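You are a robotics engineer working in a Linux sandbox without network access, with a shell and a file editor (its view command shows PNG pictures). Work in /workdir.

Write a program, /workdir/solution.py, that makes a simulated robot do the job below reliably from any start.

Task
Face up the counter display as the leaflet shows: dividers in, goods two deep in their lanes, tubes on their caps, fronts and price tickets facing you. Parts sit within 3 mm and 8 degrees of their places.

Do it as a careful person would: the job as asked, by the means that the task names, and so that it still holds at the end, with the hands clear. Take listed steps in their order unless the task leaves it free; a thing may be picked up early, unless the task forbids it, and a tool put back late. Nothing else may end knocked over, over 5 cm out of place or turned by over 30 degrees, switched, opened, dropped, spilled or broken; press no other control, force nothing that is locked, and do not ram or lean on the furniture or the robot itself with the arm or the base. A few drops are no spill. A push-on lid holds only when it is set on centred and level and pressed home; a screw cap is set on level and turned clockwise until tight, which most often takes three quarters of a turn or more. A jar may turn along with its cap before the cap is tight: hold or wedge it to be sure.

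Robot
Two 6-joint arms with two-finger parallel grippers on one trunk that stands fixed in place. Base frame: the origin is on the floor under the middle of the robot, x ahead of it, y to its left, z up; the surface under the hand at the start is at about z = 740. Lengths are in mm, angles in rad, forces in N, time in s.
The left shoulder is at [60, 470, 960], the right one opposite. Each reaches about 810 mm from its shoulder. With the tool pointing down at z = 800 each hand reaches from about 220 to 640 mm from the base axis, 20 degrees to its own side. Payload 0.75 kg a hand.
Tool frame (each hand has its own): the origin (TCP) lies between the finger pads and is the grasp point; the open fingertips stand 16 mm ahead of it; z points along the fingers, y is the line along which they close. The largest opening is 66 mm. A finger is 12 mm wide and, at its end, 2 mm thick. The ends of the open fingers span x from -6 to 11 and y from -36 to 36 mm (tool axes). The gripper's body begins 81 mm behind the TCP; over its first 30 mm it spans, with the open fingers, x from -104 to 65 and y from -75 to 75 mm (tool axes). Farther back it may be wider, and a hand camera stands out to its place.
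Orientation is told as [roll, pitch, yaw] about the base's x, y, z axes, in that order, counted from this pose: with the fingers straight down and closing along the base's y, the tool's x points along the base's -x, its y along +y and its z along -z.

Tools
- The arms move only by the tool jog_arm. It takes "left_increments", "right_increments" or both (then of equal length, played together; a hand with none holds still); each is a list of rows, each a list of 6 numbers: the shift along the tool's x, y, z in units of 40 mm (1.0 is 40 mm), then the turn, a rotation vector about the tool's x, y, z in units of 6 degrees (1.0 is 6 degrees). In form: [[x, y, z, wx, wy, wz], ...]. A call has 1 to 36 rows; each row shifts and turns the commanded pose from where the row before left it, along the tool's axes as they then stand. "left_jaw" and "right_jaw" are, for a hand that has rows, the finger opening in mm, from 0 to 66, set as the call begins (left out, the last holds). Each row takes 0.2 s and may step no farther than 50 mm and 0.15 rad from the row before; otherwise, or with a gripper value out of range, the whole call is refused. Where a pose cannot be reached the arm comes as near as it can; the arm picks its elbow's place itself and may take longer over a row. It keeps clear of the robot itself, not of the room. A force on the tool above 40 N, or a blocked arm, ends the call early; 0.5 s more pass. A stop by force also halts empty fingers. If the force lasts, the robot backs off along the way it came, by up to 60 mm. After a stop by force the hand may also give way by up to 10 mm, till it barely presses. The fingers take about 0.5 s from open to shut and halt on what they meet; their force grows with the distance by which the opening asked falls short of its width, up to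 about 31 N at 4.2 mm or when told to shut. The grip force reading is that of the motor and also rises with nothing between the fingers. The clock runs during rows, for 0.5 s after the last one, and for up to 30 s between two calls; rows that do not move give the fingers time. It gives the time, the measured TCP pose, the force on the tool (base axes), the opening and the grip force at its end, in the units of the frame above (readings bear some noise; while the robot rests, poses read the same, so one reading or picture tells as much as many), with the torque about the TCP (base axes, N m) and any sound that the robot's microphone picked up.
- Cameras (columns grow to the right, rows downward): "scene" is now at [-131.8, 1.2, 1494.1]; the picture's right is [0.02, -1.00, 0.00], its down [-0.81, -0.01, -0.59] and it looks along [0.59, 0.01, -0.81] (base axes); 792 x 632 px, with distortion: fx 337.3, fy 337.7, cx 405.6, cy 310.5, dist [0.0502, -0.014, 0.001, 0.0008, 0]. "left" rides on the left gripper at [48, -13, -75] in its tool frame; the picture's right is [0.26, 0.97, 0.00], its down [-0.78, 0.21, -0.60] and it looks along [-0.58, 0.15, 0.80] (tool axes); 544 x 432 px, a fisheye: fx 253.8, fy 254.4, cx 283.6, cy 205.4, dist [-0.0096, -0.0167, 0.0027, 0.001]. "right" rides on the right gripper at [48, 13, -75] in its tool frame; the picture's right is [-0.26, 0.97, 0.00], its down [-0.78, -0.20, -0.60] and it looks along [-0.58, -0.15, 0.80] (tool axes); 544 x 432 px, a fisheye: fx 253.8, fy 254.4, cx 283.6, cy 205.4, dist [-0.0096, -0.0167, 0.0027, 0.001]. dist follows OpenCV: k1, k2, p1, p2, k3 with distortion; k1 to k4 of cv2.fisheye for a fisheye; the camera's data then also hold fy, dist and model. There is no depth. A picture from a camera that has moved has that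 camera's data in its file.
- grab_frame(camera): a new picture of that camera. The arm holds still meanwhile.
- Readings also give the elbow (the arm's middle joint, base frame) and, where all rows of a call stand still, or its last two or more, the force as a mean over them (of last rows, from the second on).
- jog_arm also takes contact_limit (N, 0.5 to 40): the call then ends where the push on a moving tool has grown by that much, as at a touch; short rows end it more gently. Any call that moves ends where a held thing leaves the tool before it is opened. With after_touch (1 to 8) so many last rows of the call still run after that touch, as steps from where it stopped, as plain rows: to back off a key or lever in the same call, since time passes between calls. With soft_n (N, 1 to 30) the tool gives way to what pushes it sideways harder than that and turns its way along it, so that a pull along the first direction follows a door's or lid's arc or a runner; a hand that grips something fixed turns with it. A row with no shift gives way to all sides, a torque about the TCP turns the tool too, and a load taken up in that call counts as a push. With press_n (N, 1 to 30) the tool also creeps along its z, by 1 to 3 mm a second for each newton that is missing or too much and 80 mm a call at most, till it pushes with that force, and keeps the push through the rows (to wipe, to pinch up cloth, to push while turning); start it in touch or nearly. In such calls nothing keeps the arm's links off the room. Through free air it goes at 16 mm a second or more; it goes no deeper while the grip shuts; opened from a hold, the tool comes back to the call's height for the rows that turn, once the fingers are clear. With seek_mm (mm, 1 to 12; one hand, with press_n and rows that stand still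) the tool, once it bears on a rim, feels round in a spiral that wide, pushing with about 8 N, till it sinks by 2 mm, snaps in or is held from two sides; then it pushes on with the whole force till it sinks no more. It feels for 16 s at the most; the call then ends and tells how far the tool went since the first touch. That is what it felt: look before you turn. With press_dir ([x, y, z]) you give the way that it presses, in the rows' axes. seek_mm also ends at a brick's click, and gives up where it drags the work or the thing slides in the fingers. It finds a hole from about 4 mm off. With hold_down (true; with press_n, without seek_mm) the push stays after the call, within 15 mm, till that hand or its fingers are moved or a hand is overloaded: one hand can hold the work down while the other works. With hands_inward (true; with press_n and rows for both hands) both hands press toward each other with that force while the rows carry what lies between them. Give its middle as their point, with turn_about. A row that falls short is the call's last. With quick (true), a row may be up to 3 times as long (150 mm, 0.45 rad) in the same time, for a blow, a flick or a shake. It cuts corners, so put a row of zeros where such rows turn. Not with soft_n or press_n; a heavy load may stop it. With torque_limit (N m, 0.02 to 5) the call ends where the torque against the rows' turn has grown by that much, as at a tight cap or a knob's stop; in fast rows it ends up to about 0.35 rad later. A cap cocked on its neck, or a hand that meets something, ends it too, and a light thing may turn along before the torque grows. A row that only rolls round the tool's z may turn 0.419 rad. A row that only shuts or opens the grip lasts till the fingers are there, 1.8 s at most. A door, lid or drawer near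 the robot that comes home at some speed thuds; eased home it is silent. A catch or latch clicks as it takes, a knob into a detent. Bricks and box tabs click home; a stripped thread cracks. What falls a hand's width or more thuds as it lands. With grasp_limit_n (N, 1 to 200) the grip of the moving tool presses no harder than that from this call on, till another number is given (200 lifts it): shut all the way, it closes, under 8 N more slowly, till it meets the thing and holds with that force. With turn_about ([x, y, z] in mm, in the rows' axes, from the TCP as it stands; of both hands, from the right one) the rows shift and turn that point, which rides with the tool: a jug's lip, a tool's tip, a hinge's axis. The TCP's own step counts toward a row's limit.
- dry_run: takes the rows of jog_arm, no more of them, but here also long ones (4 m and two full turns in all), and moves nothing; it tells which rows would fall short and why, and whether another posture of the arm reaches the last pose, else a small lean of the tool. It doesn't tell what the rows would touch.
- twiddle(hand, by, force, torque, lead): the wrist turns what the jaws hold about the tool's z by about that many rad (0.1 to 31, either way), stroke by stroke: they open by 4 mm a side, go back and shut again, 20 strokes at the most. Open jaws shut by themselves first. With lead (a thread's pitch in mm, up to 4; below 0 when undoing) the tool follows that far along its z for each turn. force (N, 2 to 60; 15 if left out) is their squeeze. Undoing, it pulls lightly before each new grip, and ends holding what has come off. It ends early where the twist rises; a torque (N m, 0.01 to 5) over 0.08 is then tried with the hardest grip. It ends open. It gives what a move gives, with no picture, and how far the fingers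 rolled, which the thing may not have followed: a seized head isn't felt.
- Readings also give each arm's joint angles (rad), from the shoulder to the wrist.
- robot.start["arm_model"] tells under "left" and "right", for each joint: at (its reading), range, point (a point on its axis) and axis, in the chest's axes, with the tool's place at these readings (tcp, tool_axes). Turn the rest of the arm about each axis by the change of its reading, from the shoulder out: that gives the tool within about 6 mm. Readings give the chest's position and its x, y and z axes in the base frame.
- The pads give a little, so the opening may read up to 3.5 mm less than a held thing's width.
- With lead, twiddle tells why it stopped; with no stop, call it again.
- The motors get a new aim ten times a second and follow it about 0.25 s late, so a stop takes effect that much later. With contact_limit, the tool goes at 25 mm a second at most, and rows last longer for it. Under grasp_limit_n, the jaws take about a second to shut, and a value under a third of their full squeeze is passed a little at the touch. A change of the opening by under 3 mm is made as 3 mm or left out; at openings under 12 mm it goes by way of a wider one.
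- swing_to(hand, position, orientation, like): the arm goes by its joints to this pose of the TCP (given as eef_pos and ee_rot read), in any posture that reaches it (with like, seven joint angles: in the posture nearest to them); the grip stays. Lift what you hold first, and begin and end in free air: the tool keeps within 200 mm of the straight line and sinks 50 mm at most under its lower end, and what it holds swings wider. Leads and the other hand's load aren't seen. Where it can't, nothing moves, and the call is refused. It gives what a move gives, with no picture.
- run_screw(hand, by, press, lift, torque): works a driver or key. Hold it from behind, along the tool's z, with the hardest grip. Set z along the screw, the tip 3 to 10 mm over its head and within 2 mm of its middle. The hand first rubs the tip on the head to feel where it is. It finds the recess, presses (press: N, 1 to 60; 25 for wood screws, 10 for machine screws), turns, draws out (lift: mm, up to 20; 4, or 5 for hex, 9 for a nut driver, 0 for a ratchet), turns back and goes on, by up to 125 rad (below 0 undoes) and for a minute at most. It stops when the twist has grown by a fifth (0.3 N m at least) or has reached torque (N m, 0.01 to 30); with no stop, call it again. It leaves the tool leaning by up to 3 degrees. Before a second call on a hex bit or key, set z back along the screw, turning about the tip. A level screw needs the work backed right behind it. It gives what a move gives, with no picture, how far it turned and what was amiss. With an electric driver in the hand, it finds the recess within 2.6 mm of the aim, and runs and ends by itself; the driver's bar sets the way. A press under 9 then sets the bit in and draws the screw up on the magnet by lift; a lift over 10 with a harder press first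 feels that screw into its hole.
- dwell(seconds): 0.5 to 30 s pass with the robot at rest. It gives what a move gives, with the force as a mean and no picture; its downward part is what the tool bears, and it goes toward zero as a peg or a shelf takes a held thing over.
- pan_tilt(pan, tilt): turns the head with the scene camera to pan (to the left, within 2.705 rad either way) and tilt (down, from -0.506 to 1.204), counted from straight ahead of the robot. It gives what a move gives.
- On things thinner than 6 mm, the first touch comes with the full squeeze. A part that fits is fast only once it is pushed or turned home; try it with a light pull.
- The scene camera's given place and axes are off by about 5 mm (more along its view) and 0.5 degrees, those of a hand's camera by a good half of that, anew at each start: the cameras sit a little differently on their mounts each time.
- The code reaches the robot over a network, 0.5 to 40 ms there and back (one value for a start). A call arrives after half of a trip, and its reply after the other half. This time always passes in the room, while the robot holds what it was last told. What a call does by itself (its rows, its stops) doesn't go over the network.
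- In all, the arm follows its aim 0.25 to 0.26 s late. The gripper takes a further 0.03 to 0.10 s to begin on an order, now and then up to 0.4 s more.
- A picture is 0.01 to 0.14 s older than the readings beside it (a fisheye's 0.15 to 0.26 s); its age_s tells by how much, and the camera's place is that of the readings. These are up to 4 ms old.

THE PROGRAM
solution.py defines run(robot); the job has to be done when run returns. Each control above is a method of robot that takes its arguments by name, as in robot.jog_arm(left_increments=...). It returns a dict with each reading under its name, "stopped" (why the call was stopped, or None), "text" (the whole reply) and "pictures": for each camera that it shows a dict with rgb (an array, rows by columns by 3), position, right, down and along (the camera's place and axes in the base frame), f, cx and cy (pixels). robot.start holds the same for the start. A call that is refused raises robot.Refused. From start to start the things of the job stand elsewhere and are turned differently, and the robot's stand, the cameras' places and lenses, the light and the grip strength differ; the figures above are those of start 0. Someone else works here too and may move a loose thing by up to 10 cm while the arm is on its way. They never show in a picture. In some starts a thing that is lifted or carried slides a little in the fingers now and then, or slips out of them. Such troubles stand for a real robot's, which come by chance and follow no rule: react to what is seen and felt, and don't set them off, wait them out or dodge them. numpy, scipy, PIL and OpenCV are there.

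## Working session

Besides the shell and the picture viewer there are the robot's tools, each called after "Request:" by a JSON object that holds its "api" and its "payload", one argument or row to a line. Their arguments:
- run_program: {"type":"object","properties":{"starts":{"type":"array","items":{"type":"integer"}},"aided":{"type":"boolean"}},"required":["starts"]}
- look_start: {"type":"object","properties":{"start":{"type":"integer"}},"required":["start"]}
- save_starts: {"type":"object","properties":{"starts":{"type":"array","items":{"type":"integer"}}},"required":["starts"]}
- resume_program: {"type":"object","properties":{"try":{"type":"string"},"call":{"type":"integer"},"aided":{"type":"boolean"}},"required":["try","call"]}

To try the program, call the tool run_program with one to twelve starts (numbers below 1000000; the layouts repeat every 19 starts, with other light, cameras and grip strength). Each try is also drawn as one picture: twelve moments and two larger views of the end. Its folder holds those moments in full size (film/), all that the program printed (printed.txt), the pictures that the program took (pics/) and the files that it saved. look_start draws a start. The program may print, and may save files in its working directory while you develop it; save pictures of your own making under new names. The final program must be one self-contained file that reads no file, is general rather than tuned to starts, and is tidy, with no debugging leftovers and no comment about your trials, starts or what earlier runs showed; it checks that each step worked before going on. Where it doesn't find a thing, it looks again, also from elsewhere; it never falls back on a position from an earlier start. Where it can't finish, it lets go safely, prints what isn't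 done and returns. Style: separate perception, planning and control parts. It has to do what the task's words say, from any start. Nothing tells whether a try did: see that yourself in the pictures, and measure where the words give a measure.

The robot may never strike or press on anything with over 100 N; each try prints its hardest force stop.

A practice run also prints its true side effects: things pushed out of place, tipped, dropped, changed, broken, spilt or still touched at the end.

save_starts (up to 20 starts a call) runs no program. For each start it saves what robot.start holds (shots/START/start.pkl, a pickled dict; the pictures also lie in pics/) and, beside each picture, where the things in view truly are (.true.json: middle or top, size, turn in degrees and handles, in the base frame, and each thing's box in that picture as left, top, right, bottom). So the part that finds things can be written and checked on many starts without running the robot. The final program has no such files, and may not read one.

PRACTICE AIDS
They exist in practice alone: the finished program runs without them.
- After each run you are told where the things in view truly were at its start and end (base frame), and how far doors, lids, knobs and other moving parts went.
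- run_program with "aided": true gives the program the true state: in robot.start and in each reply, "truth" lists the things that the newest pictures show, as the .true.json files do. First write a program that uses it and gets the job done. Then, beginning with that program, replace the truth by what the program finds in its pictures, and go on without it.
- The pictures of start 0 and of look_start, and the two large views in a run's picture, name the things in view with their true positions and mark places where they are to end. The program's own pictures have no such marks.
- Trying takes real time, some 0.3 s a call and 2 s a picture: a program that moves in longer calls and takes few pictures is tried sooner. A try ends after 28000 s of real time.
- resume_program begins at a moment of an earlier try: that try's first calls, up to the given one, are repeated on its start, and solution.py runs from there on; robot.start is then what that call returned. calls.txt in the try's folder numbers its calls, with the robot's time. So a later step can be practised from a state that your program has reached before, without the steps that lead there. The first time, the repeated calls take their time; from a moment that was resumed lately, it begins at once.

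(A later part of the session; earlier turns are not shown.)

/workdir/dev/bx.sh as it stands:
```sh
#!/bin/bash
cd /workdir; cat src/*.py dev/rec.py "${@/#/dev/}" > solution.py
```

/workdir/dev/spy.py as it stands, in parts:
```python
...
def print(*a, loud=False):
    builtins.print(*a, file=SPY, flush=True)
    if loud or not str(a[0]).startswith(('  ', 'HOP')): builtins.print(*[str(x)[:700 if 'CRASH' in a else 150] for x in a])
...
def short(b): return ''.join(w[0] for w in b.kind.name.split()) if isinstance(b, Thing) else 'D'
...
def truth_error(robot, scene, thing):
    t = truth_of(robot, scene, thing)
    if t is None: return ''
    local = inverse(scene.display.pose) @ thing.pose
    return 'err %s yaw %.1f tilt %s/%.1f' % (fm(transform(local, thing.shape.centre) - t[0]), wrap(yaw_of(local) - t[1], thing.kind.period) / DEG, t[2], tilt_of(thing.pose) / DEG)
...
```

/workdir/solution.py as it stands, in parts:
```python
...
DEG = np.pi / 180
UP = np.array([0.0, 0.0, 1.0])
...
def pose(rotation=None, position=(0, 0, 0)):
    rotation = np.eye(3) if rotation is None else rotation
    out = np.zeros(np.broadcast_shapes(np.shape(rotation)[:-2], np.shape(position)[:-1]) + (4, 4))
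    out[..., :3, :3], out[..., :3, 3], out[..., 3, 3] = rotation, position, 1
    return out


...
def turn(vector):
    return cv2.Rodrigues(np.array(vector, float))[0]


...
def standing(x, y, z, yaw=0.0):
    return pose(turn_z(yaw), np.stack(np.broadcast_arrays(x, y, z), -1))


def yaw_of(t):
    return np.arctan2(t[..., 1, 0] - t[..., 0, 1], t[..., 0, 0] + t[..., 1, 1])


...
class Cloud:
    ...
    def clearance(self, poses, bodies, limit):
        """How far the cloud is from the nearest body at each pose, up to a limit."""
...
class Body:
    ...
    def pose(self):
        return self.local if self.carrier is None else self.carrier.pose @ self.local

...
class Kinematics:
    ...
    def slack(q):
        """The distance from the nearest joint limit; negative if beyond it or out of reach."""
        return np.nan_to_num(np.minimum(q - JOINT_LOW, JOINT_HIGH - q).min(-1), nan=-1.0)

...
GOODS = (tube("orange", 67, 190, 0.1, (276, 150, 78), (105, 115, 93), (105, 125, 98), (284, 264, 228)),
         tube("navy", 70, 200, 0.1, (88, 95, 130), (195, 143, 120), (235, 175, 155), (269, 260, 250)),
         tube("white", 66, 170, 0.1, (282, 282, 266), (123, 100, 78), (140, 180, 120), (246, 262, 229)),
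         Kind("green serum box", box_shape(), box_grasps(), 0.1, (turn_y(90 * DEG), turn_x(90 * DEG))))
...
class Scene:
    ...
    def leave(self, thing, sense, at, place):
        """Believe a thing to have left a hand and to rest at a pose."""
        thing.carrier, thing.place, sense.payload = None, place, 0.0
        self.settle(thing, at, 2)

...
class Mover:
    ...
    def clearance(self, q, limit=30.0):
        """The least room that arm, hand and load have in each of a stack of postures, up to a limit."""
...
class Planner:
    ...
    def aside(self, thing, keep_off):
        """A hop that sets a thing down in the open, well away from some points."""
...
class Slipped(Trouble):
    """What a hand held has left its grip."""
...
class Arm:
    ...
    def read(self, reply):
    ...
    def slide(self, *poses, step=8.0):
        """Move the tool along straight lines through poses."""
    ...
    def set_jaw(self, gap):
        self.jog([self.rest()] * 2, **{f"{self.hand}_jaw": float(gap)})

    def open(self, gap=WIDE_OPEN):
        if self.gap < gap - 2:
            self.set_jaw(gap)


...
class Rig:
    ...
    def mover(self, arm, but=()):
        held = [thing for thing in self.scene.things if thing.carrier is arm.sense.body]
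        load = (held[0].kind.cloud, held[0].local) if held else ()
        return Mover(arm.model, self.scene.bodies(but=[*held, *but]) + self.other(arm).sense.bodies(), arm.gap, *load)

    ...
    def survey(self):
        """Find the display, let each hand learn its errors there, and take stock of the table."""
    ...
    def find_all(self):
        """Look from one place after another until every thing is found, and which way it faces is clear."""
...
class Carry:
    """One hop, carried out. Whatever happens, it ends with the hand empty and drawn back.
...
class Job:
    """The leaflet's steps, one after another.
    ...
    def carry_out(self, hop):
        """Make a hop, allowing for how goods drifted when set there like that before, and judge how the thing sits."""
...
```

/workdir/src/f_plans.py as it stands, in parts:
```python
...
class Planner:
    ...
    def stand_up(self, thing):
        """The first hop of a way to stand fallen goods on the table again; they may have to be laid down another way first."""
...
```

```bash
cd /workdir && export OMP_NUM_THREADS=1 OPENBLAS_NUM_THREADS=1 && (timeout 500 python -u dev/fake.py 3 2>&1 | tail -8) ; cat src/a_geometry.py | head -60; cat src/b_things.py
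```

```text
Trying anew, for the right arm finds no free way.
The display is faced up.
END calls 515 hops 23 t 1501 real 100 cpu 100 MB 215
"""Face up the counter display: dividers, back row, front row, price tickets.

Parts of this file: geometry, models, perception, planning, control, the job.
Lengths are in mm, angles in rad; poses are 4 x 4 matrices in the base frame.
"""
import itertools
from collections import defaultdict
from contextlib import suppress
from dataclasses import dataclass, replace
from functools import cached_property, lru_cache, partial

import cv2
import numpy as np
from scipy.sparse.csgraph import dijkstra
from scipy.spatial import ConvexHull
from scipy.spatial.transform import Rotation

# ======================================================================
# Geometry
# ======================================================================

DEG = np.pi / 180
UP = np.array([0.0, 0.0, 1.0])
TCP = np.zeros(3)
TOOL_DOWN = np.diag([-1.0, 1.0, -1.0])


def pose(rotation=None, position=(0, 0, 0)):
    rotation = np.eye(3) if rotation is None else rotation
    out = np.zeros(np.broadcast_shapes(np.shape(rotation)[:-2], np.shape(position)[:-1]) + (4, 4))
    out[..., :3, :3], out[..., :3, 3], out[..., 3, 3] = rotation, position, 1
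    return out


def inverse(t):
    back = np.swapaxes(t[..., :3, :3], -1, -2)
    return pose(back, -(back @ t[..., :3, 3:])[..., 0])


def transform(t, points):
    """Points moved by a pose; a stack of poses gives a stack of point lists."""
    shift = t[:3, 3] if t.ndim == 2 else t[..., None, :3, 3]
    return np.asarray(points, float) @ np.swapaxes(t[..., :3, :3], -1, -2) + shift


def shifted(t, offset):
    return pose(t[..., :3, :3], t[..., :3, 3] + offset)


def unit(v):
    v = np.asarray(v, float)
    return v / (np.linalg.norm(v, axis=-1, keepdims=True) + 1e-12)


def turn(vector):
    return cv2.Rodrigues(np.array(vector, float))[0]


def turn_vector(rotation):
    return Rotation.from_matrix(rotation).as_rotvec()


# ======================================================================
# Models: the display and the things that go into it
# ======================================================================
# The display's frame lies on the table under the middle of the ticket rack, x toward the back.
# A thing's frame lies in the middle of its foot, and its front faces -x.

DECK_Z, GROOVE_Z, SLOT_Z = 30.0, 20.0, 18.0
RACK_TOP, RACK_Z = 16.0, 4.0
TICKET_PINCH_Z = 40.0
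YAWS = np.arange(24) * 15 * DEG
SLOT_X, GROOVE_X, FRONT_ROW_X, BACK_ROW_X = 81.5, 168.0, 136.8, 193.7
LANE_Y = (120.0, 40.0, -40.0, -120.0)
GROOVE_Y = (80.0, 0.0, -80.0)
RACK_Y = (127.5, 42.5, -42.5, -127.5)
TABLE_X, TABLE_Y = (-128.0, 620.0), (-650.0, 650.0)


def slotted(xs, half_width, zs, colour, slot_xs, slot_ys, half_length):
    """A plate with a row of slots through it."""
    cuts = sorted([-half_width, half_width] + [y + s * half_length for y in slot_ys for s in (-1, 1)])
    return ([block(ends, (-half_width, half_width), zs, colour) for ends in zip(xs, slot_xs)]
            + [block(slot_xs, ys, zs, colour) for ys in zip(cuts[::2], cuts[1::2])])


def display_shape():
    deck, wall, rack, width = (190, 193, 198), (143, 146, 150), (132, 136, 140), (-165.8, 165.8)
    solids = slotted((106.5, 227.8), 165.8, (0, 29.7), deck, (111.0, 224.0), GROOVE_Y, 9.25)
    solids += slotted((72.2, 106.5), 165.8, (0, 29.7), deck, (77.9, 85.1), LANE_Y, 36.3)
    solids += slotted((-13.9, 13.9), 170.4, (0, 15.9), rack, (-4.5, 4.5), RACK_Y, 37.3)
    solids += [block((109, 226), (-100, 100), (0, 19.6), (157, 161, 167)),
               block((76, 88), (-160, 160), (0, SLOT_Z), (140, 142, 150), False),
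               block((-12.2, 12.2), (-192.7, 192.7), (0, 1.5), rack)]
    walls = [block((227.8, 232.7), width, (0, 99.0), wall), block((105.5, 108.25), width, (29.7, 44.9), (188, 203, 213))]
    walls += [block((108.25, 227.8), (162.3 * side, 165.8 * side), (29.7, 74.2), wall) for side in (-1, 1)]
    for y, ink in zip(LANE_Y, [(286, 172, 124), (120, 138, 202), (295, 300, 300), (135, 183, 148)]):
        solids += [block((227.5, 227.8), (y - 37, y + 37), (74.4, 94.5), ink),
                   block((72.0, 72.2), (y - 37, y + 37), (4.8, 24.8), 0.85 * np.array(ink))]
    hull = [block((72.2, 232.7), width, (0, DECK_Z)), block((-14, 14), (-171, 171), (0, RACK_TOP)),
            block((-13, 13), (-194, 194), (0, 3)), block((165, 191), (-190, 190), (0, 3))]
    return Shape(solids + walls, hull + walls)


DISPLAY = display_shape()
TABLE = Shape([block(TABLE_X, TABLE_Y, (-1, 0), TABLE_COLOUR, False)], [block(TABLE_X, TABLE_Y, (-60, 0))])
CARTONS = Shape([block((462, 620), (side * 255, side * 610), (0, 290), (235, 185, 135), False) for side in (-1, 1)], motley=True)
LEAFLET = Shape([Solid([(x + dx, y, z) for x, z in ((-94, 0), (52, 265)) for dx in (0, 2) for y in (-210, 210)], (300, 300, 297))],
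                [Solid([(x, y, z) for x, z in ((-98, 0), (98, 0), (45, 268), (60, 268)) for y in (-213, 213)])], motley=True)


def sunk_depth(point):
    """How deep a point of the display's frame lies under the top of the deck or the rack."""
    depth = DISPLAY.hull.cast(point + 40 * UP, -UP[None])[0][0]
    return 40 - depth if depth < 38 else 0.0


def rectangle(half_width, low, high):
    return np.array([(-half_width, low), (half_width, low), (half_width, high), (-half_width, high)], float)


def ellipse(half_width, low, high, count=32):
    angle = np.arange(count) * 2 * np.pi / count
    return np.c_[half_width * np.cos(angle), (low + high) / 2 + (high - low) / 2 * np.sin(angle)]


def lotus(half_width, low, high):
    half = np.array([(0, 0.04), (0.4, 0), (0.7, 0.08), (0.9, 0.27), (1, 0.52), (0.68, 0.55), (0.62, 0.86), (0.24, 0.78)])
    return np.vstack([half, [(0, 1)], half[:0:-1] * [-1, 1]]) * [half_width, high - low] + [0, low]


def painter(colour, front, back):
    """A colour function from a ground colour and each face's prints, as (outline in y and z, ink)."""
    sheets = np.full((2, 840, 320, 3), colour, np.float32)
    for sheet, prints in zip(sheets, (front, back)):
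        for outline, ink in prints:
            cv2.fillPoly(sheet, [np.rint((outline + [40, 0]) * 4).astype(np.int32)], tuple(map(float, ink)))

    def paint(points):
        column, row = np.clip(np.rint((points[:, 1:] + [40, 0]) * 4), 0, [319, 839]).astype(int).T
        return sheets[(points[:, 0] > 0).astype(int), row, column]
    return paint


def printed_line(outline, depth):
    """A closed outline in y and z laid on the surface x = depth(y, z)."""
    ends = zip(outline, np.roll(outline, -1, 0))
    flat = np.vstack([np.linspace(a, b, 2 + int(np.linalg.norm(b - a) / 6))[:-1] for a, b in ends] + [outline[:1]])
    return np.c_[np.broadcast_to(depth(*flat.T), len(flat)), flat]


def tube_section(z, width, height):
    """Half the width and half the thickness of a tube at a height."""
    rise = np.clip((z - 24) / (height - 31), 0, 1)
    return 22 + (width / 2 - 22) * rise ** 1.08, 22 - 21 * rise ** 1.85


def tube_shape(width, height, colour, cap, accent, label):
    def rings(levels, count):
        angle = np.arange(count) * 2 * np.pi / count
        wide, thick = tube_section(np.array(levels)[:, None], width, height)
        return np.stack(np.broadcast_arrays(thick * np.cos(angle), wide * np.sin(angle), np.c_[levels]), -1).reshape(-1, 3)

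    def depth(y, z):
        wide, thick = tube_section(z, width, height)
        return thick * np.sqrt(np.maximum(1 - (y / wide) ** 2, 0))

    def up(*parts):
        return 24 + (height - 24) * np.array(parts)

    band = (rectangle(40, 0, *up(0.098)), accent)
    oval, leaf = ellipse(0.345 * width, *up(0.276, 0.746)), lotus(0.106 * (height - 24), *up(0.752, 0.885))
    panel, code = rectangle(width / 3, *up(0.115, 0.905)), rectangle(14, *up(0.15, 0.25))
    rim, name, text = ellipse(0.345 * width + 0.6, *up(0.272, 0.75)), rectangle(18, *up(0.49, 0.56)), rectangle(17, *up(0.29, 0.88))
    paint = painter(colour, [band, (rim, accent), (oval, label), (name, 0.72 * np.array(label)), (leaf, accent)],
                    [band, (panel, label), (text, 0.92 * np.array(label)), (code, (205, 200, 190))])
    crimp = corners((-1.2, 1.2), (-width / 2, width / 2), (height - 7, height))
    solids = [Solid(np.vstack([rings([0.0], 24) * [0.97, 0.97, 1], rings([2.0, 24.0], 24)]), cap),
              Solid(rings(np.linspace(24, height - 7, 8), 24), paint),
              Solid(np.vstack([crimp, corners((-1.2, 1.2), (-20, 20), (height - 40,))]), colour)]
    hull = Solid(np.vstack([rings(np.r_[0, up(0.2, 0.5, 0.75)], 12) * [1.04, 1.01, 1], crimp]))
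    marks = [printed_line(outline, lambda y, z: -depth(y, z)) for outline in (oval, leaf)]
    marks += [printed_line(outline, depth) for outline in (panel, code)]
    return Shape(solids, [hull], marks)


def box_shape():
    leaf, code = lotus(18.5, 68, 93), rectangle(18, 14, 35)
    paint = painter((122, 169, 120), [(leaf, (210, 233, 186))], [(code, (203, 205, 186))])
    marks = [printed_line(leaf, lambda y, z: -22), printed_line(code, lambda y, z: 22)]
    return Shape([block((-22, 22), (-25, 25), (0, 135), paint)], marks=marks)


def divider_shape():
    blade = [(end * (43.5 + 11.5 * np.cos(a)), y, 43.5 + 11.5 * np.sin(a))
             for end in (1, -1) for a in np.linspace(0, np.pi / 2, 5) for y in (-1.9, 1.9)]
    colour = (85, 83, 80)
    return Shape([block((-55, 55), (-7.9, 7.9), (0, 10), colour),
                  Solid(np.vstack([blade, corners((-55, 55), (-1.9, 1.9), (4,))]), colour)])


def ticket_shape(colour):
    """The screen stands out against a coloured frame; on a white ticket only the price and the code do."""
    screen, price, code = rectangle(29, 16, 44), rectangle(13, 27, 35.5) + (5.8, 0), rectangle(5.7, 25.5, 37.5) - (20.7, 0)
    prints = [(screen, (200, 198, 182))] if np.ptp(colour) > 30 else [(outline, (170, 168, 155)) for outline in (price, code)]
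    return Shape([block((-2.5, 2.5), (-35, 35), (0, 52), painter(colour, prints, []))],
                 marks=[printed_line(outline, lambda y, z: -2.5) for outline, _ in prints])


@dataclass
class Grasp:
    """A tool pose in a thing's frame, with the finger gap around the thing and on it.

    A grasp that steers may be begun at an angle: closing the fingers turns the thing into line.
    """
    pose: np.ndarray
    gap: float
    width: float
    cost: float
    steers: bool = False


def grasps_at(point, azimuths, tilts, gap, width, cost=0.0, steers=False):
    """Grasps with the fingers closing level; the tool leans toward an azimuth, camera uppermost."""
    return [Grasp(pose(turn_z(a * DEG) @ turn_y(-t * DEG) @ turn_x(np.pi), point), gap, width,
                  cost + (t < 0) * 0.4 + abs(wrap(a, 90)) / 60, steers)
            for a in azimuths for t in tilts]


def drawn_back(distance, grasps):
    """The same grasps, so much nearer to the fingertips."""
    return [replace(g, pose=g.pose @ pose(None, (0, 0, -distance))) for g in grasps]


def tube_grasps(width, height):
    wide, thick = tube_section(92, width, height)
    body = [g for a in range(0, 360, 15) for g in grasps_at(
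        (0, 0, 92), (a,), (56, 62, 68, 75, 82), WIDE_OPEN, 2 * np.hypot(wide * np.cos(a * DEG), thick * np.sin(a * DEG)))]
    return (body + drawn_back(8, grasps_at((0, 0, 76), (0, 180), (62, 74, 86), WIDE_OPEN, 51, 1.5))
            + grasps_at((0, 0, height + 1), (90, -90), (-25, -12, 0, 12, 25), 28, 6, 0.5, True)
            + drawn_back(7, grasps_at((0, 0, height - 9.5), (90, -90), (38, 50, 62, 74, 86), 28, 6, 1.3, True)))


def box_grasps():
    tilts = (-25, -12, 0, 12, 25, 38, 50, 62, 74, 86)
    return [g for z, some, cost in ((116, tilts, 0), (80, tilts[-3:], 1.5)) for g in
            grasps_at((0, 0, z), (0, 180), some, WIDE_OPEN, 50, cost) + grasps_at((0, 0, z), (90, -90), some, 62, 44, cost + 0.2)]


def cross_grasps(height, azimuths, width):
    """Grasps across goods that lie on the table, leaning along them either way, with the camera on either side."""
    grasps = drawn_back(8, grasps_at((0, 0, height), azimuths, range(42, 150, 13), WIDE_OPEN, width, ((height - 70) / 25) ** 2))
    return [replace(g, pose=g.pose @ pose(turn_z(roll)), cost=g.cost + g.pose[2, 2] ** 2) for g in grasps for roll in (0, np.pi)]


def divider_grasps():
    return [g for x in (0, -20, 20, -38, 38) for g in grasps_at((x, 0, 47), (0, 180), (-20, 0, 15, 30, 42, 54), 28, 3.8, (x / 30) ** 2)]


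def ticket_grasps():
    """Grasps of the top edge with just the fingertips."""
    return drawn_back(16, [g for y in (0, -18, 18) for tilt in range(-48, 49, 12)
                           for g in grasps_at((0, y, TICKET_PINCH_Z), (90, -90), (tilt,), 20, 5, abs(y) / 30 + (tilt / 40) ** 2)])


@dataclass(eq=False)
class Kind:
    """A sort of thing: its looks, how to take it, its mass in kg and the turn after which it looks the same.

    sides are the rotations in which it comes to lie when it falls over, and cross_grasps how it is taken then.
    """
    name: str
    shape: Shape
    grasps: list
    mass: float
    sides: tuple = ()
    cross_grasps: list = None
    period: float = 2 * np.pi
    round: bool = False

    @cached_property
    def fallen(self):
        return replace(self, grasps=self.cross_grasps)

    @cached_property
    def twins(self):
        """The ways round that only its prints tell apart: two, and for a plain block two more on its head."""
        signs = [(1, 1, 1), (-1, -1, 1), (1, -1, -1), (-1, 1, -1)][:4 if len(self.shape.solids) == 1 else 2]
        return np.array([pose(np.diag(sign), self.shape.centre - sign * self.shape.centre) for sign in signs])

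    @cached_property
    def stances(self):
        """Trial poses on a spot, by twin and yaw: first upright, then lying on each of its sides."""
        rests = [pose(side, -np.r_[(side @ self.shape.centre)[:2], (self.shape.points @ side[2]).min()]) for side in self.sides]
        turns = pose(turn_z(YAWS))
        return [turns[:12] @ self.twins[:2, None]] + [turns[:48 // len(self.twins)] @ rest @ self.twins[:, None] for rest in rests]

    @cached_property
    def cloud(self):
        return Cloud(np.vstack([solid.surface(7) for solid in self.shape.hull.solids]))

    @cached_property
    def tools(self):
        return np.array([grasp.pose for grasp in self.grasps])


def tube(name, width, height, mass, *colours):
    body = Body(tube_shape(width, height, *colours), pose())
    across = [g for z in (15, 45, 70, 92) for g in cross_grasps(z, (0, 180), 2 * tube_section(z, width, height)[0])]
    grasps, across = ([g for g in some if min(hand_cloud(hand, g.gap).clearance(g.pose[None], [body], 5)[0] for hand in SIDES) > 3]
                      for some in (tube_grasps(width, height), across))
    return Kind(f"{name} tube", body.shape, grasps, mass, (turn_y(94.5 * DEG),), across, round=True)


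def box(name, mass):
    across = [g for z in (30, 67, 110) for g in cross_grasps(z, (0, 180), 50) + cross_grasps(z, (90, -90), 44)]
    return Kind(name, box_shape(), box_grasps(), mass, (turn_y(90 * DEG), turn_x(90 * DEG)), across)


DIVIDER = Kind("lane divider", divider_shape(), divider_grasps(), 0.03, period=np.pi)
GOODS = (tube("orange", 67, 190, 0.1, (276, 150, 78), (105, 115, 93), (105, 125, 98), (284, 264, 228)),
         tube("navy", 70, 200, 0.1, (88, 95, 130), (195, 143, 120), (235, 175, 155), (269, 260, 250)),
         tube("white", 66, 170, 0.1, (282, 282, 266), (123, 100, 78), (140, 180, 120), (246, 262, 229)),
         box("green serum box", 0.1))
TICKETS = tuple(Kind(f"{name} price ticket", ticket_shape(colour), ticket_grasps(), 0.02) for name, colour in
                [("orange", (245, 150, 100)), ("blue", (88, 102, 165)), ("white", (225, 223, 212)), ("green", (110, 158, 120))])
STOCK = TICKETS + 2 * (GOODS[0], GOODS[1], GOODS[3]) + 3 * (DIVIDER,) + 2 * (GOODS[2],)


@dataclass(eq=False)
class Place:
    """Where a kind of thing belongs, in which step, from how high it is lowered there and how deep it sinks.

    It is lowered by setback behind its place, which keeps the front row off the display's lip.
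    """
    name: str
    kind: Kind
    local: np.ndarray
    step: int
    lift: float
    depth: float = 0.0
    setback: float = 0.0


PLACES = ([Place(f"groove {n}", DIVIDER, standing(GROOVE_X, y, GROOVE_Z), 1, 38, DECK_Z - GROOVE_Z) for n, y in enumerate(GROOVE_Y, 1)]
          + [Place(f"{row} of lane {n}", kind, standing(x, y, DECK_Z), step, 56, 0, setback)
             for row, x, step, setback in (("back", BACK_ROW_X, 2, 0), ("front", FRONT_ROW_X, 3, 3))
             for n, (kind, y) in enumerate(zip(GOODS, LANE_Y), 1)]
          + [Place(f"slot {n}", kind, standing(SLOT_X, y, SLOT_Z), 4, 30, DECK_Z - SLOT_Z) for n, (kind, y) in enumerate(zip(TICKETS, LANE_Y), 1)])


@dataclass(eq=False)
class Thing(Body):
    """One of the things of the job; place is set once it has been put there.

    A missing thing keeps the pose at which it was last seen. votes is the pictures' evidence for each trial yaw of
    its stance, and facing that for each of its twins; confirmed tells that a hand's camera has seen it well where
    it is now, and was_seen that one ever has; looks counts the pictures taken to make sure of it.
    """
    kind: Kind = None
    place: Place = None
    missing: bool = False
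    votes: np.ndarray = None
    facing: np.ndarray = None
    confirmed: bool = False
    was_seen: bool = False
    looks: int = 0

    @property
    def stance(self):
        """The trial poses of the way in which it stands or lies."""
        return max(self.kind.stances, key=lambda ways: abs(ways[0, 0, 2, :3] @ self.pose[2, :3]))

    @property
    def spot(self):
        """The point of the ground under its middle."""
        return np.r_[self.centre[:2], transform(self.pose, self.shape.points)[:, 2].min()]

    def turn_from(self, other):
        """By what angle it is turned from another pose, whichever way round."""
        return np.linalg.norm(turn_vector((inverse(other) @ self.pose @ self.kind.twins)[:, :3, :3]), axis=1).min()

    @property
    def has_fallen(self):
        return self.is_loose and tilt_of(self.pose) > 1

    @property
    def is_loose(self):
        """Whether it stands on the bare table, where anyone may move it."""
        return self.place is None and self.carrier is None and not self.missing and self.kind not in TICKETS
```

```bash
cd /workdir && cat src/d_belief.py src/d_finder.py
```

```text
# ======================================================================
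# Perception: what is where
# ======================================================================

RESTING = np.array([1, 1, 0.02, 0.0003, 0.0003, 0.015])
SLOTTED = np.array([0.2, 0.5, 0.6, 0.015, 0.025, 0.004])
FREE = np.array([1, 1, 1, 0.015, 0.015, 0.015])
PINCHED = np.array([1, 0.25, 1, 0.004, 0.02, 0.004])
BARELY_SEEN, FAIRLY_SEEN, WELL_SEEN, PLAINLY_SEEN = 0.28, 0.38, 0.5, 0.7
MOST_ASKEW = 6 * DEG
PICTURE_NOISE = np.array([0.12, 0.12, 0.12, 0.001, 0.001, 0.001])


def freedom(thing):
    """The ways in which a thing may have moved a little: on its foot or side, in a slot, or between the fingers."""
    if thing.carrier is None:
        rocks = thing.has_fallen or thing.place and thing.place.depth
        return np.diag(SLOTTED if thing.kind in TICKETS else FREE if rocks else RESTING)
    lever = np.cross(np.eye(3), thing.local[:3, 3]).T
    return np.block([[np.eye(3), lever], [np.zeros((3, 3)), np.eye(3)]]) * PINCHED


class Belief:
    """A Kalman filter over all that is uncertain. Each owner keeps its own mean and is nudged from here."""

    def __init__(self):
        self.rows, self.covariance = {}, np.zeros((0, 0))

    def reset(self, owner, spread):
        if owner not in self.rows:
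            self.rows[owner] = len(self.covariance) + np.arange(len(spread))
            self.covariance = np.pad(self.covariance, (0, len(spread)))
        self.loosen(owner, spread, np.zeros(len(spread)))

    def loosen(self, owner, spread, keep=None):
        """Add doubt, given as standard deviations or as a matrix whose columns are ways to move."""
        rows = self.rows[owner]
        if keep is not None:
            self.covariance[rows] *= keep[:, None]
            self.covariance[:, rows] *= keep
        modes = np.diag(spread) if spread.ndim == 1 else spread
        self.covariance[np.ix_(rows, rows)] += modes @ modes.T

    def project(self, slopes):
        """The map from the state to the owners' pose errors, and their covariance as one picture sees them."""
        projection = np.zeros((6 * len(slopes), len(self.covariance)))
        for index, (owner, slope) in enumerate(slopes.items()):
            projection[6 * index:6 * index + 6, self.rows[owner]] = slope
        return projection, projection @ self.covariance @ projection.T + np.diag(np.tile(PICTURE_NOISE ** 2, len(slopes)))

    def absorb(self, projection, before, fit):
        gain = np.linalg.solve(before, projection @ self.covariance).T
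        self.covariance -= gain @ (before - fit.covariance) @ gain.T
        self.covariance = (self.covariance + self.covariance.T) / 2
        step = gain @ fit.x
        for owner, rows in self.rows.items():
            owner.nudge(step[rows])


class HandSense:
    """Where a hand and its camera truly are: the motors' readings plus errors learned from pictures.

    The errors are the joints' zeros, their bending under load, a shift and turn of the tool, a shift and
    tilt of the shoulder, and a passing part that is forgotten as the arm moves.
    """
    DOUBT = np.r_[0.012, 0.012, 0.018, 0.04, 0.03, 0.05, 0.001, 0.005, 0.006, 0.006, [1.0] * 3, [0.004] * 3,
                  [2.5] * 3, [0.002] * 2, 0.0015, 0.0015, 0.002, 0.003, 0.003, 0.003]
    range, learns = 430.0, True

    def __init__(self, hand, belief):
        self.name, self.model, self.belief = hand, Kinematics(hand), belief
        self.errors, self.payload = np.zeros(len(self.DOUBT)), 0.0
        self.motors = self.last_seen = np.zeros(6)
        self.body = Body(hand_shape(WIDE_OPEN), pose())
        self.mount = pose()
        belief.reset(self, self.DOUBT)

    def effects(self, q):
        """How each error shows in the joint angles."""
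        tool, slope, none = self.model.tool(q), self.model.jacobian(q), np.zeros((3, 3))
        tilts = np.vstack([np.cross(np.eye(3)[:2], tool[:3, 3] - self.model.shoulder).T, np.eye(3)[:, :2]])
        twists = np.c_[np.block([[tool[:3, :3], none], [none, tool[:3, :3]]]), np.eye(6)[:, :3], tilts]
        weighted = slope.T * [1, 1, 1, 4e4, 4e4, 4e4]
        return np.c_[np.eye(6), np.diag(self.model.torques(q, self.payload))[:, 1:5],
                     np.linalg.solve(weighted @ slope + 30 * np.eye(6), weighted @ twists), np.eye(6)]

    def motors_for(self, q):
        """The readings at which the arm truly has a posture."""
        return q - self.effects(q) @ self.errors

    def update(self):
        self.q = self.motors
        for _ in range(2):
            self.q = self.motors + self.q - self.motors_for(self.q)
        self.body.local = self.model.tool(self.q)

    def nudge(self, step):
        self.errors += step
        self.update()

    def age(self):
        """Forget the passing errors as far as the arm has moved since its last picture."""
        keep = np.ones(len(self.DOUBT))
        keep[-6:] = 0.97 * np.exp(-np.linalg.norm(self.motors - self.last_seen) / 0.6)
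        self.belief.loosen(self, self.DOUBT * np.sqrt(1.00002 - keep ** 2), keep)
        self.last_seen = self.motors
        self.nudge(self.errors * (keep - 1))

    def slope(self):
        return self.model.jacobian(self.q) @ self.effects(self.q)

    def bodies(self, q=None):
        """The arm and its fingers as they are, or as they would be in a posture."""
        if q is None:
            return [self.model.body(self.q), self.body]
        return [self.model.body(q), Body(self.body.shape, self.model.tool(q))]

    def find_mount(self, picture, reading):
        """Place the camera on the hand by the open fingers in its picture."""
        view, fingers = View(picture), Body(hand_shape(WIDE_OPEN), pose())
        view.gain = np.full(3, 190 / np.percentile(view.rgb, 85))
        told = inverse(reading) @ view.pose

        def place(x):
            view.pose = nudged(told, x)
        align([(view, [fingers], [fingers])], place, np.diag(np.repeat([2.0, 0.003], 3) ** 2), 0, (2, 1.5, 1, 0.5, 0.2, 0))
        self.mount = view.pose


class HeadSense:
    """Where the scene camera truly is. Once it no longer learns, its pictures only tell whether things are still there."""
    name, mount, range, learns = "scene", pose(), np.inf, True

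    def __init__(self, view, belief):
        self.body = Body(Shape([block((-1, 1), (-1, 1), (-9, -8), BLACK, False)]), view.pose)
        self.nudge = self.body.nudge
        belief.reset(self, np.repeat([5.0, 0.009], 3))

    def age(self):
        pass

    @staticmethod
    def slope():
        return np.eye(6)


class Scene:
    """The display, the things and the rest of the table as the pictures have shown them."""

    def __init__(self):
        self.belief = Belief()
        self.hands = [HandSense(hand, self.belief) for hand in SIDES]
        self.display = Body(DISPLAY, standing(380, 0, TABLE_Z))
        self.table = Body(TABLE, pose(), self.display)
        self.backdrop = [Body(CARTONS, pose(), self.display)]
        self.things = [Thing(kind.shape, pose(), kind=kind, missing=True) for kind in STOCK]

    def bodies(self, but=()):
        """All that has to be kept clear of."""
        return [body for body in [self.display, self.table] + self.backdrop + self.things if body not in but]

    def present(self, but=()):
        """All that pictures should show."""
        return self.bodies([*but] + [thing for thing in self.things if thing.missing]) + [ROBOT_BASE]

    def where(self, place):
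        return self.display.pose @ place.local

    def offset(self, thing):
        """The pose of a placed thing, counted from its place."""
        return inverse(self.where(thing.place)) @ thing.pose

    def sits_well(self, thing, tolerance=3.0):
        """Whether a placed thing is within so many mm of its place and square to it. A groove or slot holds it in line."""
        off = self.offset(thing)
        if max(abs(wrap(yaw_of(off), thing.kind.period)), tilt_of(off)) > MOST_ASKEW:
            return False
        return off[2, 3] < 2.5 if thing.place.depth else np.linalg.norm(off[:2, 3]) < tolerance

    def settle(self, body, at, spread):
        """Believe a body to be at a pose, within so many mm, whatever was believed before."""
        body.local = at
        self.belief.reset(body, spread * (freedom(body) if isinstance(body, Thing) else RESTING * [1, 1, 1, 1, 1, 0.15]))

    def take(self, thing, sense, grasp, twist):
        """Believe a thing to be in a hand: shifted to the fingers' middle and, unless it is round, lying flat on them."""
        thing.hand_over(sense.body)
        local = thing.local @ standing(0, 0, 0, twist)
        pinch = transform(local, grasp.pose[:3, 3])
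        swivel = np.zeros(3) if thing.kind.round else np.cross(local[:3, :3] @ grasp.pose[:3, 1], (0, 1, 0))
        thing.local = nudged(local, np.r_[0, -pinch[1], 0, swivel], pinch)
        thing.place, thing.votes, thing.looks, sense.payload = None, None, 0, thing.kind.mass
        self.belief.reset(thing, 1.5 * freedom(thing))

    def leave(self, thing, sense, at, place):
        """Believe a thing to have left a hand and to rest at a pose."""
        thing.carrier, thing.place, sense.payload = None, place, 0.0
        self.settle(thing, at, 2)

    def fit(self, sense, view, tracked, bodies, search):
        """Align a picture with the models; the scene itself stays as it is."""
        senses = [sense] + [hand for hand in self.hands if hand is not sense and any(b.carrier is hand.body for b in tracked)]
        movers = [each.body for each in senses] + tracked
        origins = [body.local for body in movers]
        projection, covariance = self.belief.project({each: each.slope() for each in senses} | {body: np.eye(6) for body in tracked})

        def place(x):
            for body, origin, step in zip(movers, origins, x.reshape(-1, 6)):
                body.local = nudged(origin, step)
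            view.pose = sense.body.pose @ sense.mount
        fit = align([(view, tracked, bodies)], place, covariance, search, (1, 0.6, 0.3, 0.15, 0, 0) if search else (2.2, 1, 0.4, 0, 0))
        place(0 * fit.x)
        return projection, covariance, fit

    def can_track(self, body, sense, view):
        """A held tube is too near its hand's camera; a divider edge-on and low over the deck cannot be told from a groove."""
        if body is self.display or body.kind is not DIVIDER:
            return body.carrier is not sense.body or not body.kind.round
        return (abs(transform(inverse(body.pose), view.pose[:3, 3])[1]) > 60 or body.pose[2, 3] < self.table.pose[2, 3] + 10
                or DISPLAY.hull.distance(transform(inverse(self.display.pose), body.pose[:3, 3])) > 30)

    def observe(self, sense, view, others=()):
        """Learn from a picture. Gives for each body that should show clearly how well it does."""
        sense.age()
        view.pose = sense.body.pose @ sense.mount
        bodies = self.present() + [sense.body, *others]
        balance(view, bodies)
        near = [b for b in [self.display] + [thing for thing in self.things if sense.learns or thing.is_loose]
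                if b in bodies and np.linalg.norm(b.centre - view.pose[:3, 3]) < sense.range + b.shape.radius]
        tracked = [b for b in near if self.can_track(b, sense, view) and len(expected_edges(view, b, bodies).points) >= 10]
        for body in tracked:
            if body is not self.display:
                self.belief.loosen(body, 0.15 * freedom(body))
        seen = {}
        while tracked:
            tries = [self.fit(sense, view, tracked, bodies, 0)]
            if overall(tries[0][2]) < 0.6:
                tries.append(self.fit(sense, view, tracked, bodies, 40))
            projection, covariance, fit = max(tries, key=lambda result: overall(result[2]))
            seen.update({b: fit.support[b] for b in tracked if fit.count[b] >= 20})
            if not sense.learns:
                break
            if min(fit.support.values()) >= FAIRLY_SEEN:
                self.belief.absorb(projection, covariance, fit)
                break
            tracked = [b for b in tracked if fit.support[b] >= FAIRLY_SEEN]
        view.pose = sense.body.pose @ sense.mount
        return seen


def overall(fit):
    return sum(fit.support[b] * n for b, n in fit.count.items()) / max(sum(fit.count.values()), 1)


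# ======================================================================
# Perception: finding things
# ======================================================================

CLEAR_LEAD, PRINT_LEAD = 3000.0, 400.0
CLOSE_RANGE, LOOKS_AROUND = 480.0, 4
BARE_TABLE = Body(Shape([block((200, 1000), (-1000, 1000), (700, TABLE_Z), TABLE_COLOUR)]), pose())


def spot_grid(xs, ys, step):
    return corners(np.arange(xs[0], xs[1] + 1, step), np.arange(ys[0], ys[1] + 1, step), (0,))


def facing_share(view, thing):
    """How squarely a camera looks at a thing's front or back: 1 from straight ahead, 0 from edge-on."""
    return abs(unit(transform(inverse(thing.pose), view.pose[:3, 3]) - thing.shape.centre)[0])


def print_lead(thing):
    """By how much their prints speak for the way round that goods are believed to be."""
    return thing.facing[0] - thing.facing[1:].max() if thing.kind in GOODS else np.inf


def is_sure(thing):
    """Whether a thing has been seen from close by, and no other way of turning it fits the pictures nearly as well."""
    if thing.missing or not thing.confirmed or print_lead(thing) < PRINT_LEAD:
        return False
    if thing.votes is None:
        return True
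    count = len(thing.votes)
    rivals = np.abs(wrap(np.arange(count) - np.argmax(thing.votes), count)) > 2
    return thing.votes.max() - thing.votes[rivals].max() > CLEAR_LEAD


def is_doubtful(thing):
    """Whether looks from all sides have not borne out a find, so that the thing may well be elsewhere."""
    return thing.is_loose and not thing.confirmed and thing.looks >= LOOKS_AROUND


def bears_out(search, kind, at, rival=0.0):
    """Whether a thing found by its colours has room at that pose, and its edges show there, clearly better than a rival's."""
    body = Thing(kind.shape, at, kind=kind)

    def place(x):
        body.local = nudged(at, x)
    fit = align([(search.view, [body], search.bodies + [body])], place, (4 * freedom(body) * [1, 1, 1, 1, 1, 2]) ** 2)
    return fit.support[body] >= max(FAIRLY_SEEN, rival + 0.15) and kind.cloud.clearance(body.pose[None], search.bodies, 5)[0] > -5


class Finder:
    """Finds the display and the things in pictures, and notices when a thing is no longer where it was."""

    def __init__(self, scene):
        self.scene = scene

    def find_display(self, sense, view):
        """Look for the display, and the leaflet behind it, in a picture of the whole table."""
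        scene = self.scene
        balance(view, [Body(TABLE, standing(380, 0, TABLE_Z))])
        spots = spot_grid((260, 520), (-460, 460), 20) + TABLE_Z * UP
        found = Search(view).against([BARE_TABLE]).locate(DISPLAY, spots, pose(turn_z(np.linspace(-0.3, 0.3, 7))), 20)
        scene.settle(scene.display, found.pose, 15)
        if found.quality < 2 or scene.observe(sense, view).get(scene.display, 0) < 0.6:
            return False
        spots = transform(scene.display.pose, spot_grid((340, 560), (-260, 260), 20))
        found = Search(view).against(scene.present()).locate(LEAFLET, spots, pose(turn_z(np.linspace(-0.45, 0.45, 15))), 20)
        leaflet = Body(LEAFLET, found.pose)

        def place(x):
            leaflet.local = nudged(found.pose, x)
        align([(view, [leaflet], scene.present() + [leaflet])], place, np.diag((12 * RESTING * [1, 1, 1, 1, 1, 0.3]) ** 2))
        leaflet.hand_over(scene.display)
        scene.backdrop.append(leaflet)
        return True

    def look(self, sense, view, others=(), suspect=None, only=False, thorough=False):
        """Learn from a picture. Loose things that fit it badly are checked on; if thorough, all that are not sure.

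        The suspect may have shifted more than usual; with only, no other thing is checked on.
        """
        scene, search = self.scene, Search(view)
        seen = scene.observe(sense, view, others)
        before = [(thing.local, thing.missing) for thing in scene.things]
        for thing in [suspect] if only else sorted(scene.things, key=lambda thing: thing.missing):
            around, support = scene.present(but=[thing]) + [sense.body, *others], seen.get(thing)
            if thing is suspect and seen.get(thing, 1) < PLAINLY_SEEN:
                support = self.refit(view, thing, around, support)
            if thing.is_loose and (seen.get(thing, 1) < WELL_SEEN and support < WELL_SEEN or thorough and not is_sure(thing)):
                self.check(search.against(around), thing, support)
            elif thing is suspect and thing in seen and thing.place is thing.carrier is None and support < BARELY_SEEN:
                thing.missing, thing.looks = True, 0
            if thing.missing and (thorough or thing in seen) or thorough and is_doubtful(thing):
                self.seek(search.against(around), thing)
        if any(thing.local is not local or thing.missing != missing for thing, (local, missing) in zip(scene.things, before)):
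            seen = scene.observe(sense, view, others)
        for thing in scene.things:
            if view.fisheye and seen.get(thing, 0) >= FAIRLY_SEEN and np.linalg.norm(thing.centre - view.pose[:3, 3]) < CLOSE_RANGE:
                thing.confirmed |= seen[thing] >= WELL_SEEN
                thing.was_seen |= thing.confirmed
                if thing.carrier is None and print_lead(thing) < 6 * PRINT_LEAD:
                    self.face(view, thing, scene.present() + [sense.body, *others])
        return seen

    def refit(self, view, thing, around, support):
        """Fit a thing anew, up to a centimetre off; it is believed there if that clearly betters its support, which is given.

        A ticket seen edge-on would fit in many ways.
        """
        if thing.kind in TICKETS and facing_share(view, thing) < 0.5:
            return support
        origin, modes, bodies, fits = thing.local, freedom(thing), around + [thing], []
        slides = 12 * modes * ([1, 0, 1, 0, 1, 0] if thing.carrier else 1)
        for step in [np.zeros(6), *likely_steps(view, expected_edges(view, thing, bodies), slides)]:
            def place(x):
                thing.local = nudged(nudged(origin, step), x)
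            fit = align([(view, [thing], bodies)], place, 4 * modes @ modes.T)
            fits.append((fit.support[thing] * min(fit.count[thing] / 25, 1) - 0.12 * step.any(), thing.local))
        best, found = max(fits, key=lambda fit: fit[0])
        thing.local = origin
        if best < max(support + 0.06, FAIRLY_SEEN):
            return support
        self.scene.settle(thing, found, 2)
        return best

    @staticmethod
    def face(view, thing, bodies):
        """Weigh by its prints which way round a thing is, and believe it to be the likeliest way."""
        if facing_share(view, thing) < 0.3:
            return
        ways = thing.local @ thing.kind.twins[:len(thing.facing)]
        for index, way in enumerate(ways):
            thing.local = way
            thing.facing[index] += print_evidence(view, thing, bodies)
        best = np.argmax(thing.facing) if print_lead(thing) < -PRINT_LEAD / 2 else 0
        thing.local, thing.facing = ways[best], thing.facing[np.arange(len(ways)) ^ best]

    def adopt(self, thing, at, votes, spread=5.0):
        """Believe a thing to be where a search has found it, which a closer look has yet to confirm."""
        thing.missing, thing.confirmed, thing.place, thing.looks = False, False, None, 0
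        self.scene.settle(thing, at, spread)
        thing.votes, thing.facing = votes, np.zeros(len(thing.stance))

    def check(self, search, thing, support):
        """Weigh how a loose thing is turned and whether it was moved. support: how well its edges fit, if any show."""
        gain, shown, whole = search.score(thing.shape, thing.pose, 2500)
        if shown < 0.45 * whole or search.view.fisheye and np.linalg.norm(thing.centre - search.view.pose[:3, 3]) > 1.3 * CLOSE_RANGE:
            return
        span, looks = 24 if support is None or support < WELL_SEEN else 4, thing.looks
        found = search.locate(thing.shape, thing.spot + spot_grid((-span, span), (-span, span), 8), thing.stance, 8)
        moved = np.linalg.norm(transform(found.pose, thing.shape.centre) - thing.centre) > 10 or thing.turn_from(found.pose) > 0.4
        if (span > 4 and (moved or not thing.confirmed) and found.gains.max() > max(gain + CLEAR_LEAD, 0.5 * shown)
                and bears_out(search, thing.kind, found.pose, thing.confirmed * (support or 0))):
            self.adopt(thing, found.pose, found.gains.max(0))
        elif gain < 0.5 * shown and (not thing.confirmed if support is None else support < BARELY_SEEN):
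            thing.missing, looks = True, 0
        elif thing.votes is not None:
            thing.votes = thing.votes + found.gains.max(0)
            yaw = np.argmax(thing.votes)
            best = found.poses[np.argmax(found.gains[:, yaw]), yaw]
            if thing.turn_from(best) > 0.4:
                self.adopt(thing, best, thing.votes)
        thing.looks = looks

    def seek(self, search, thing):
        """Look for a missing or doubtful thing: a ticket in the rack, anything else all over the table.

        What has been seen and lost may have fallen over.
        """
        scene, shape, finds = self.scene, thing.shape, []
        if thing.kind in TICKETS:
            yaws = np.repeat([0, np.pi], len(RACK_Y))
            poses = scene.display.pose @ standing(0, np.tile(RACK_Y, 2), RACK_Z, yaws)
            gains, shown, whole = search.score(shape, poses, 2500)
            best = np.argmax(gains - CLEAR_LEAD * (yaws > 0))
            if gains[best] > 1.5 * shown[best] and shown[best] > 0.35 * whole[best]:
                self.adopt(thing, poses[best], None, 1)
            return
        spots = spot_grid((TABLE_X[0] + 12, 420), (TABLE_Y[0] + 12, TABLE_Y[1] - 12), 10)
        spots = transform(scene.display.pose, spots[DISPLAY.hull.distance(spots + 10 * UP) > 6])
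        if not thing.missing:
            spots = spots[np.linalg.norm(spots - thing.spot, axis=1) > 60]
        for ways in thing.kind.stances[:None if thing.was_seen else 1]:
            middle = transform(ways[0, 0], shape.centre)
            at, shown = search.lookup(spots[:, None] + np.c_[[0.3, 1.0, 1.4, 1.7]] * middle)
            likely = spots[(search.surprise[at] * shown).max(1) > 3]
            for _ in range(3):
                found = search.locate(shape, likely, ways, 10) if len(likely) else None
                if found is None or found.quality < 1.5:
                    break
                if found.share > (0.35 if thing.missing else 0.55) and bears_out(search, thing.kind, found.pose):
                    finds.append(found)
                    break
                likely = likely[np.linalg.norm((likely - transform(found.pose, shape.centre))[:, :2], axis=1) > 40]
        if finds:
            found = max(finds, key=lambda find: find.gains.max())
            self.adopt(thing, found.pose, found.gains.max(0))
```

```bash
cd /workdir && cat > dev/topple.py <<'EOF'


MOST_CALLS = 620
def _work(job):
    rig, scene, robot = job.rig, job.scene, job.rig.robot
    rng = np.random.default_rng(int(abs(robot.start['left_eef_pos'][0] * 10 + robot.start['right_eef_pos'][1] * 1000)))
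    rig.survey(); rig.find_all()
    deliver = Carry.deliver
    def drop(c, hop):
        arm, thing = c.arm, c.thing
        for _ in range(30):
            a = rng.uniform(-np.pi, np.pi); axis = np.array([np.cos(a), np.sin(a), 0])
            goal = pose(turn(axis * rng.uniform(24, 34) * DEG) @ arm.pose[:3, :3], arm.pose[:3, 3] + 15 * UP)
            line = arm.model.line(arm.q, goal)
            if line is not None and rig.mover(arm).clearance(line).min() > 4 and arm.model.slack(line).min() > 0.05: break
        else: return deliver(c, hop)
        arm.slide(goal); arm.set_jaw(66); print('DROPPED', thing.kind.name, np.round(thing.pose[:3, 3]), len(robot.log))
        scene.leave(thing, arm.sense, standing(*thing.pose[:2, 3], scene.table.pose[2, 3], yaw_of(thing.pose)), None); thing.confirmed = False
        raise Slipped('it was dropped for practice')
    goods = [t for t in scene.things if t.kind in GOODS and t.is_loose]
    for i in rng.permutation(len(goods))[:4]:
        thing = goods[i]
        if not thing.is_loose or thing.has_fallen: continue
        hop = job.planner.aside(thing, thing.pose[None, :3, 3])
        if hop is None: continue
        Carry.deliver = drop
        job.carry_out(hop)
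        Carry.deliver = deliver
        for _ in range(6):
            rig.find_all()
            print('STATE', len(robot.log), [(short(t), 'missing' if t.missing else 'fallen', truth_error(robot, scene, t)) for t in scene.things if t.missing or t.has_fallen])
            hop = next(filter(None, (job.planner.stand_up(t) for t in scene.things if t.has_fallen)), None)
            if hop is None: break
            job.carry_out(hop)
Job.work = _work
EOF
dev/bx.sh spy.py topple.py && python -c "import ast;ast.parse(open('solution.py').read())"
```

```text
(no output)
```

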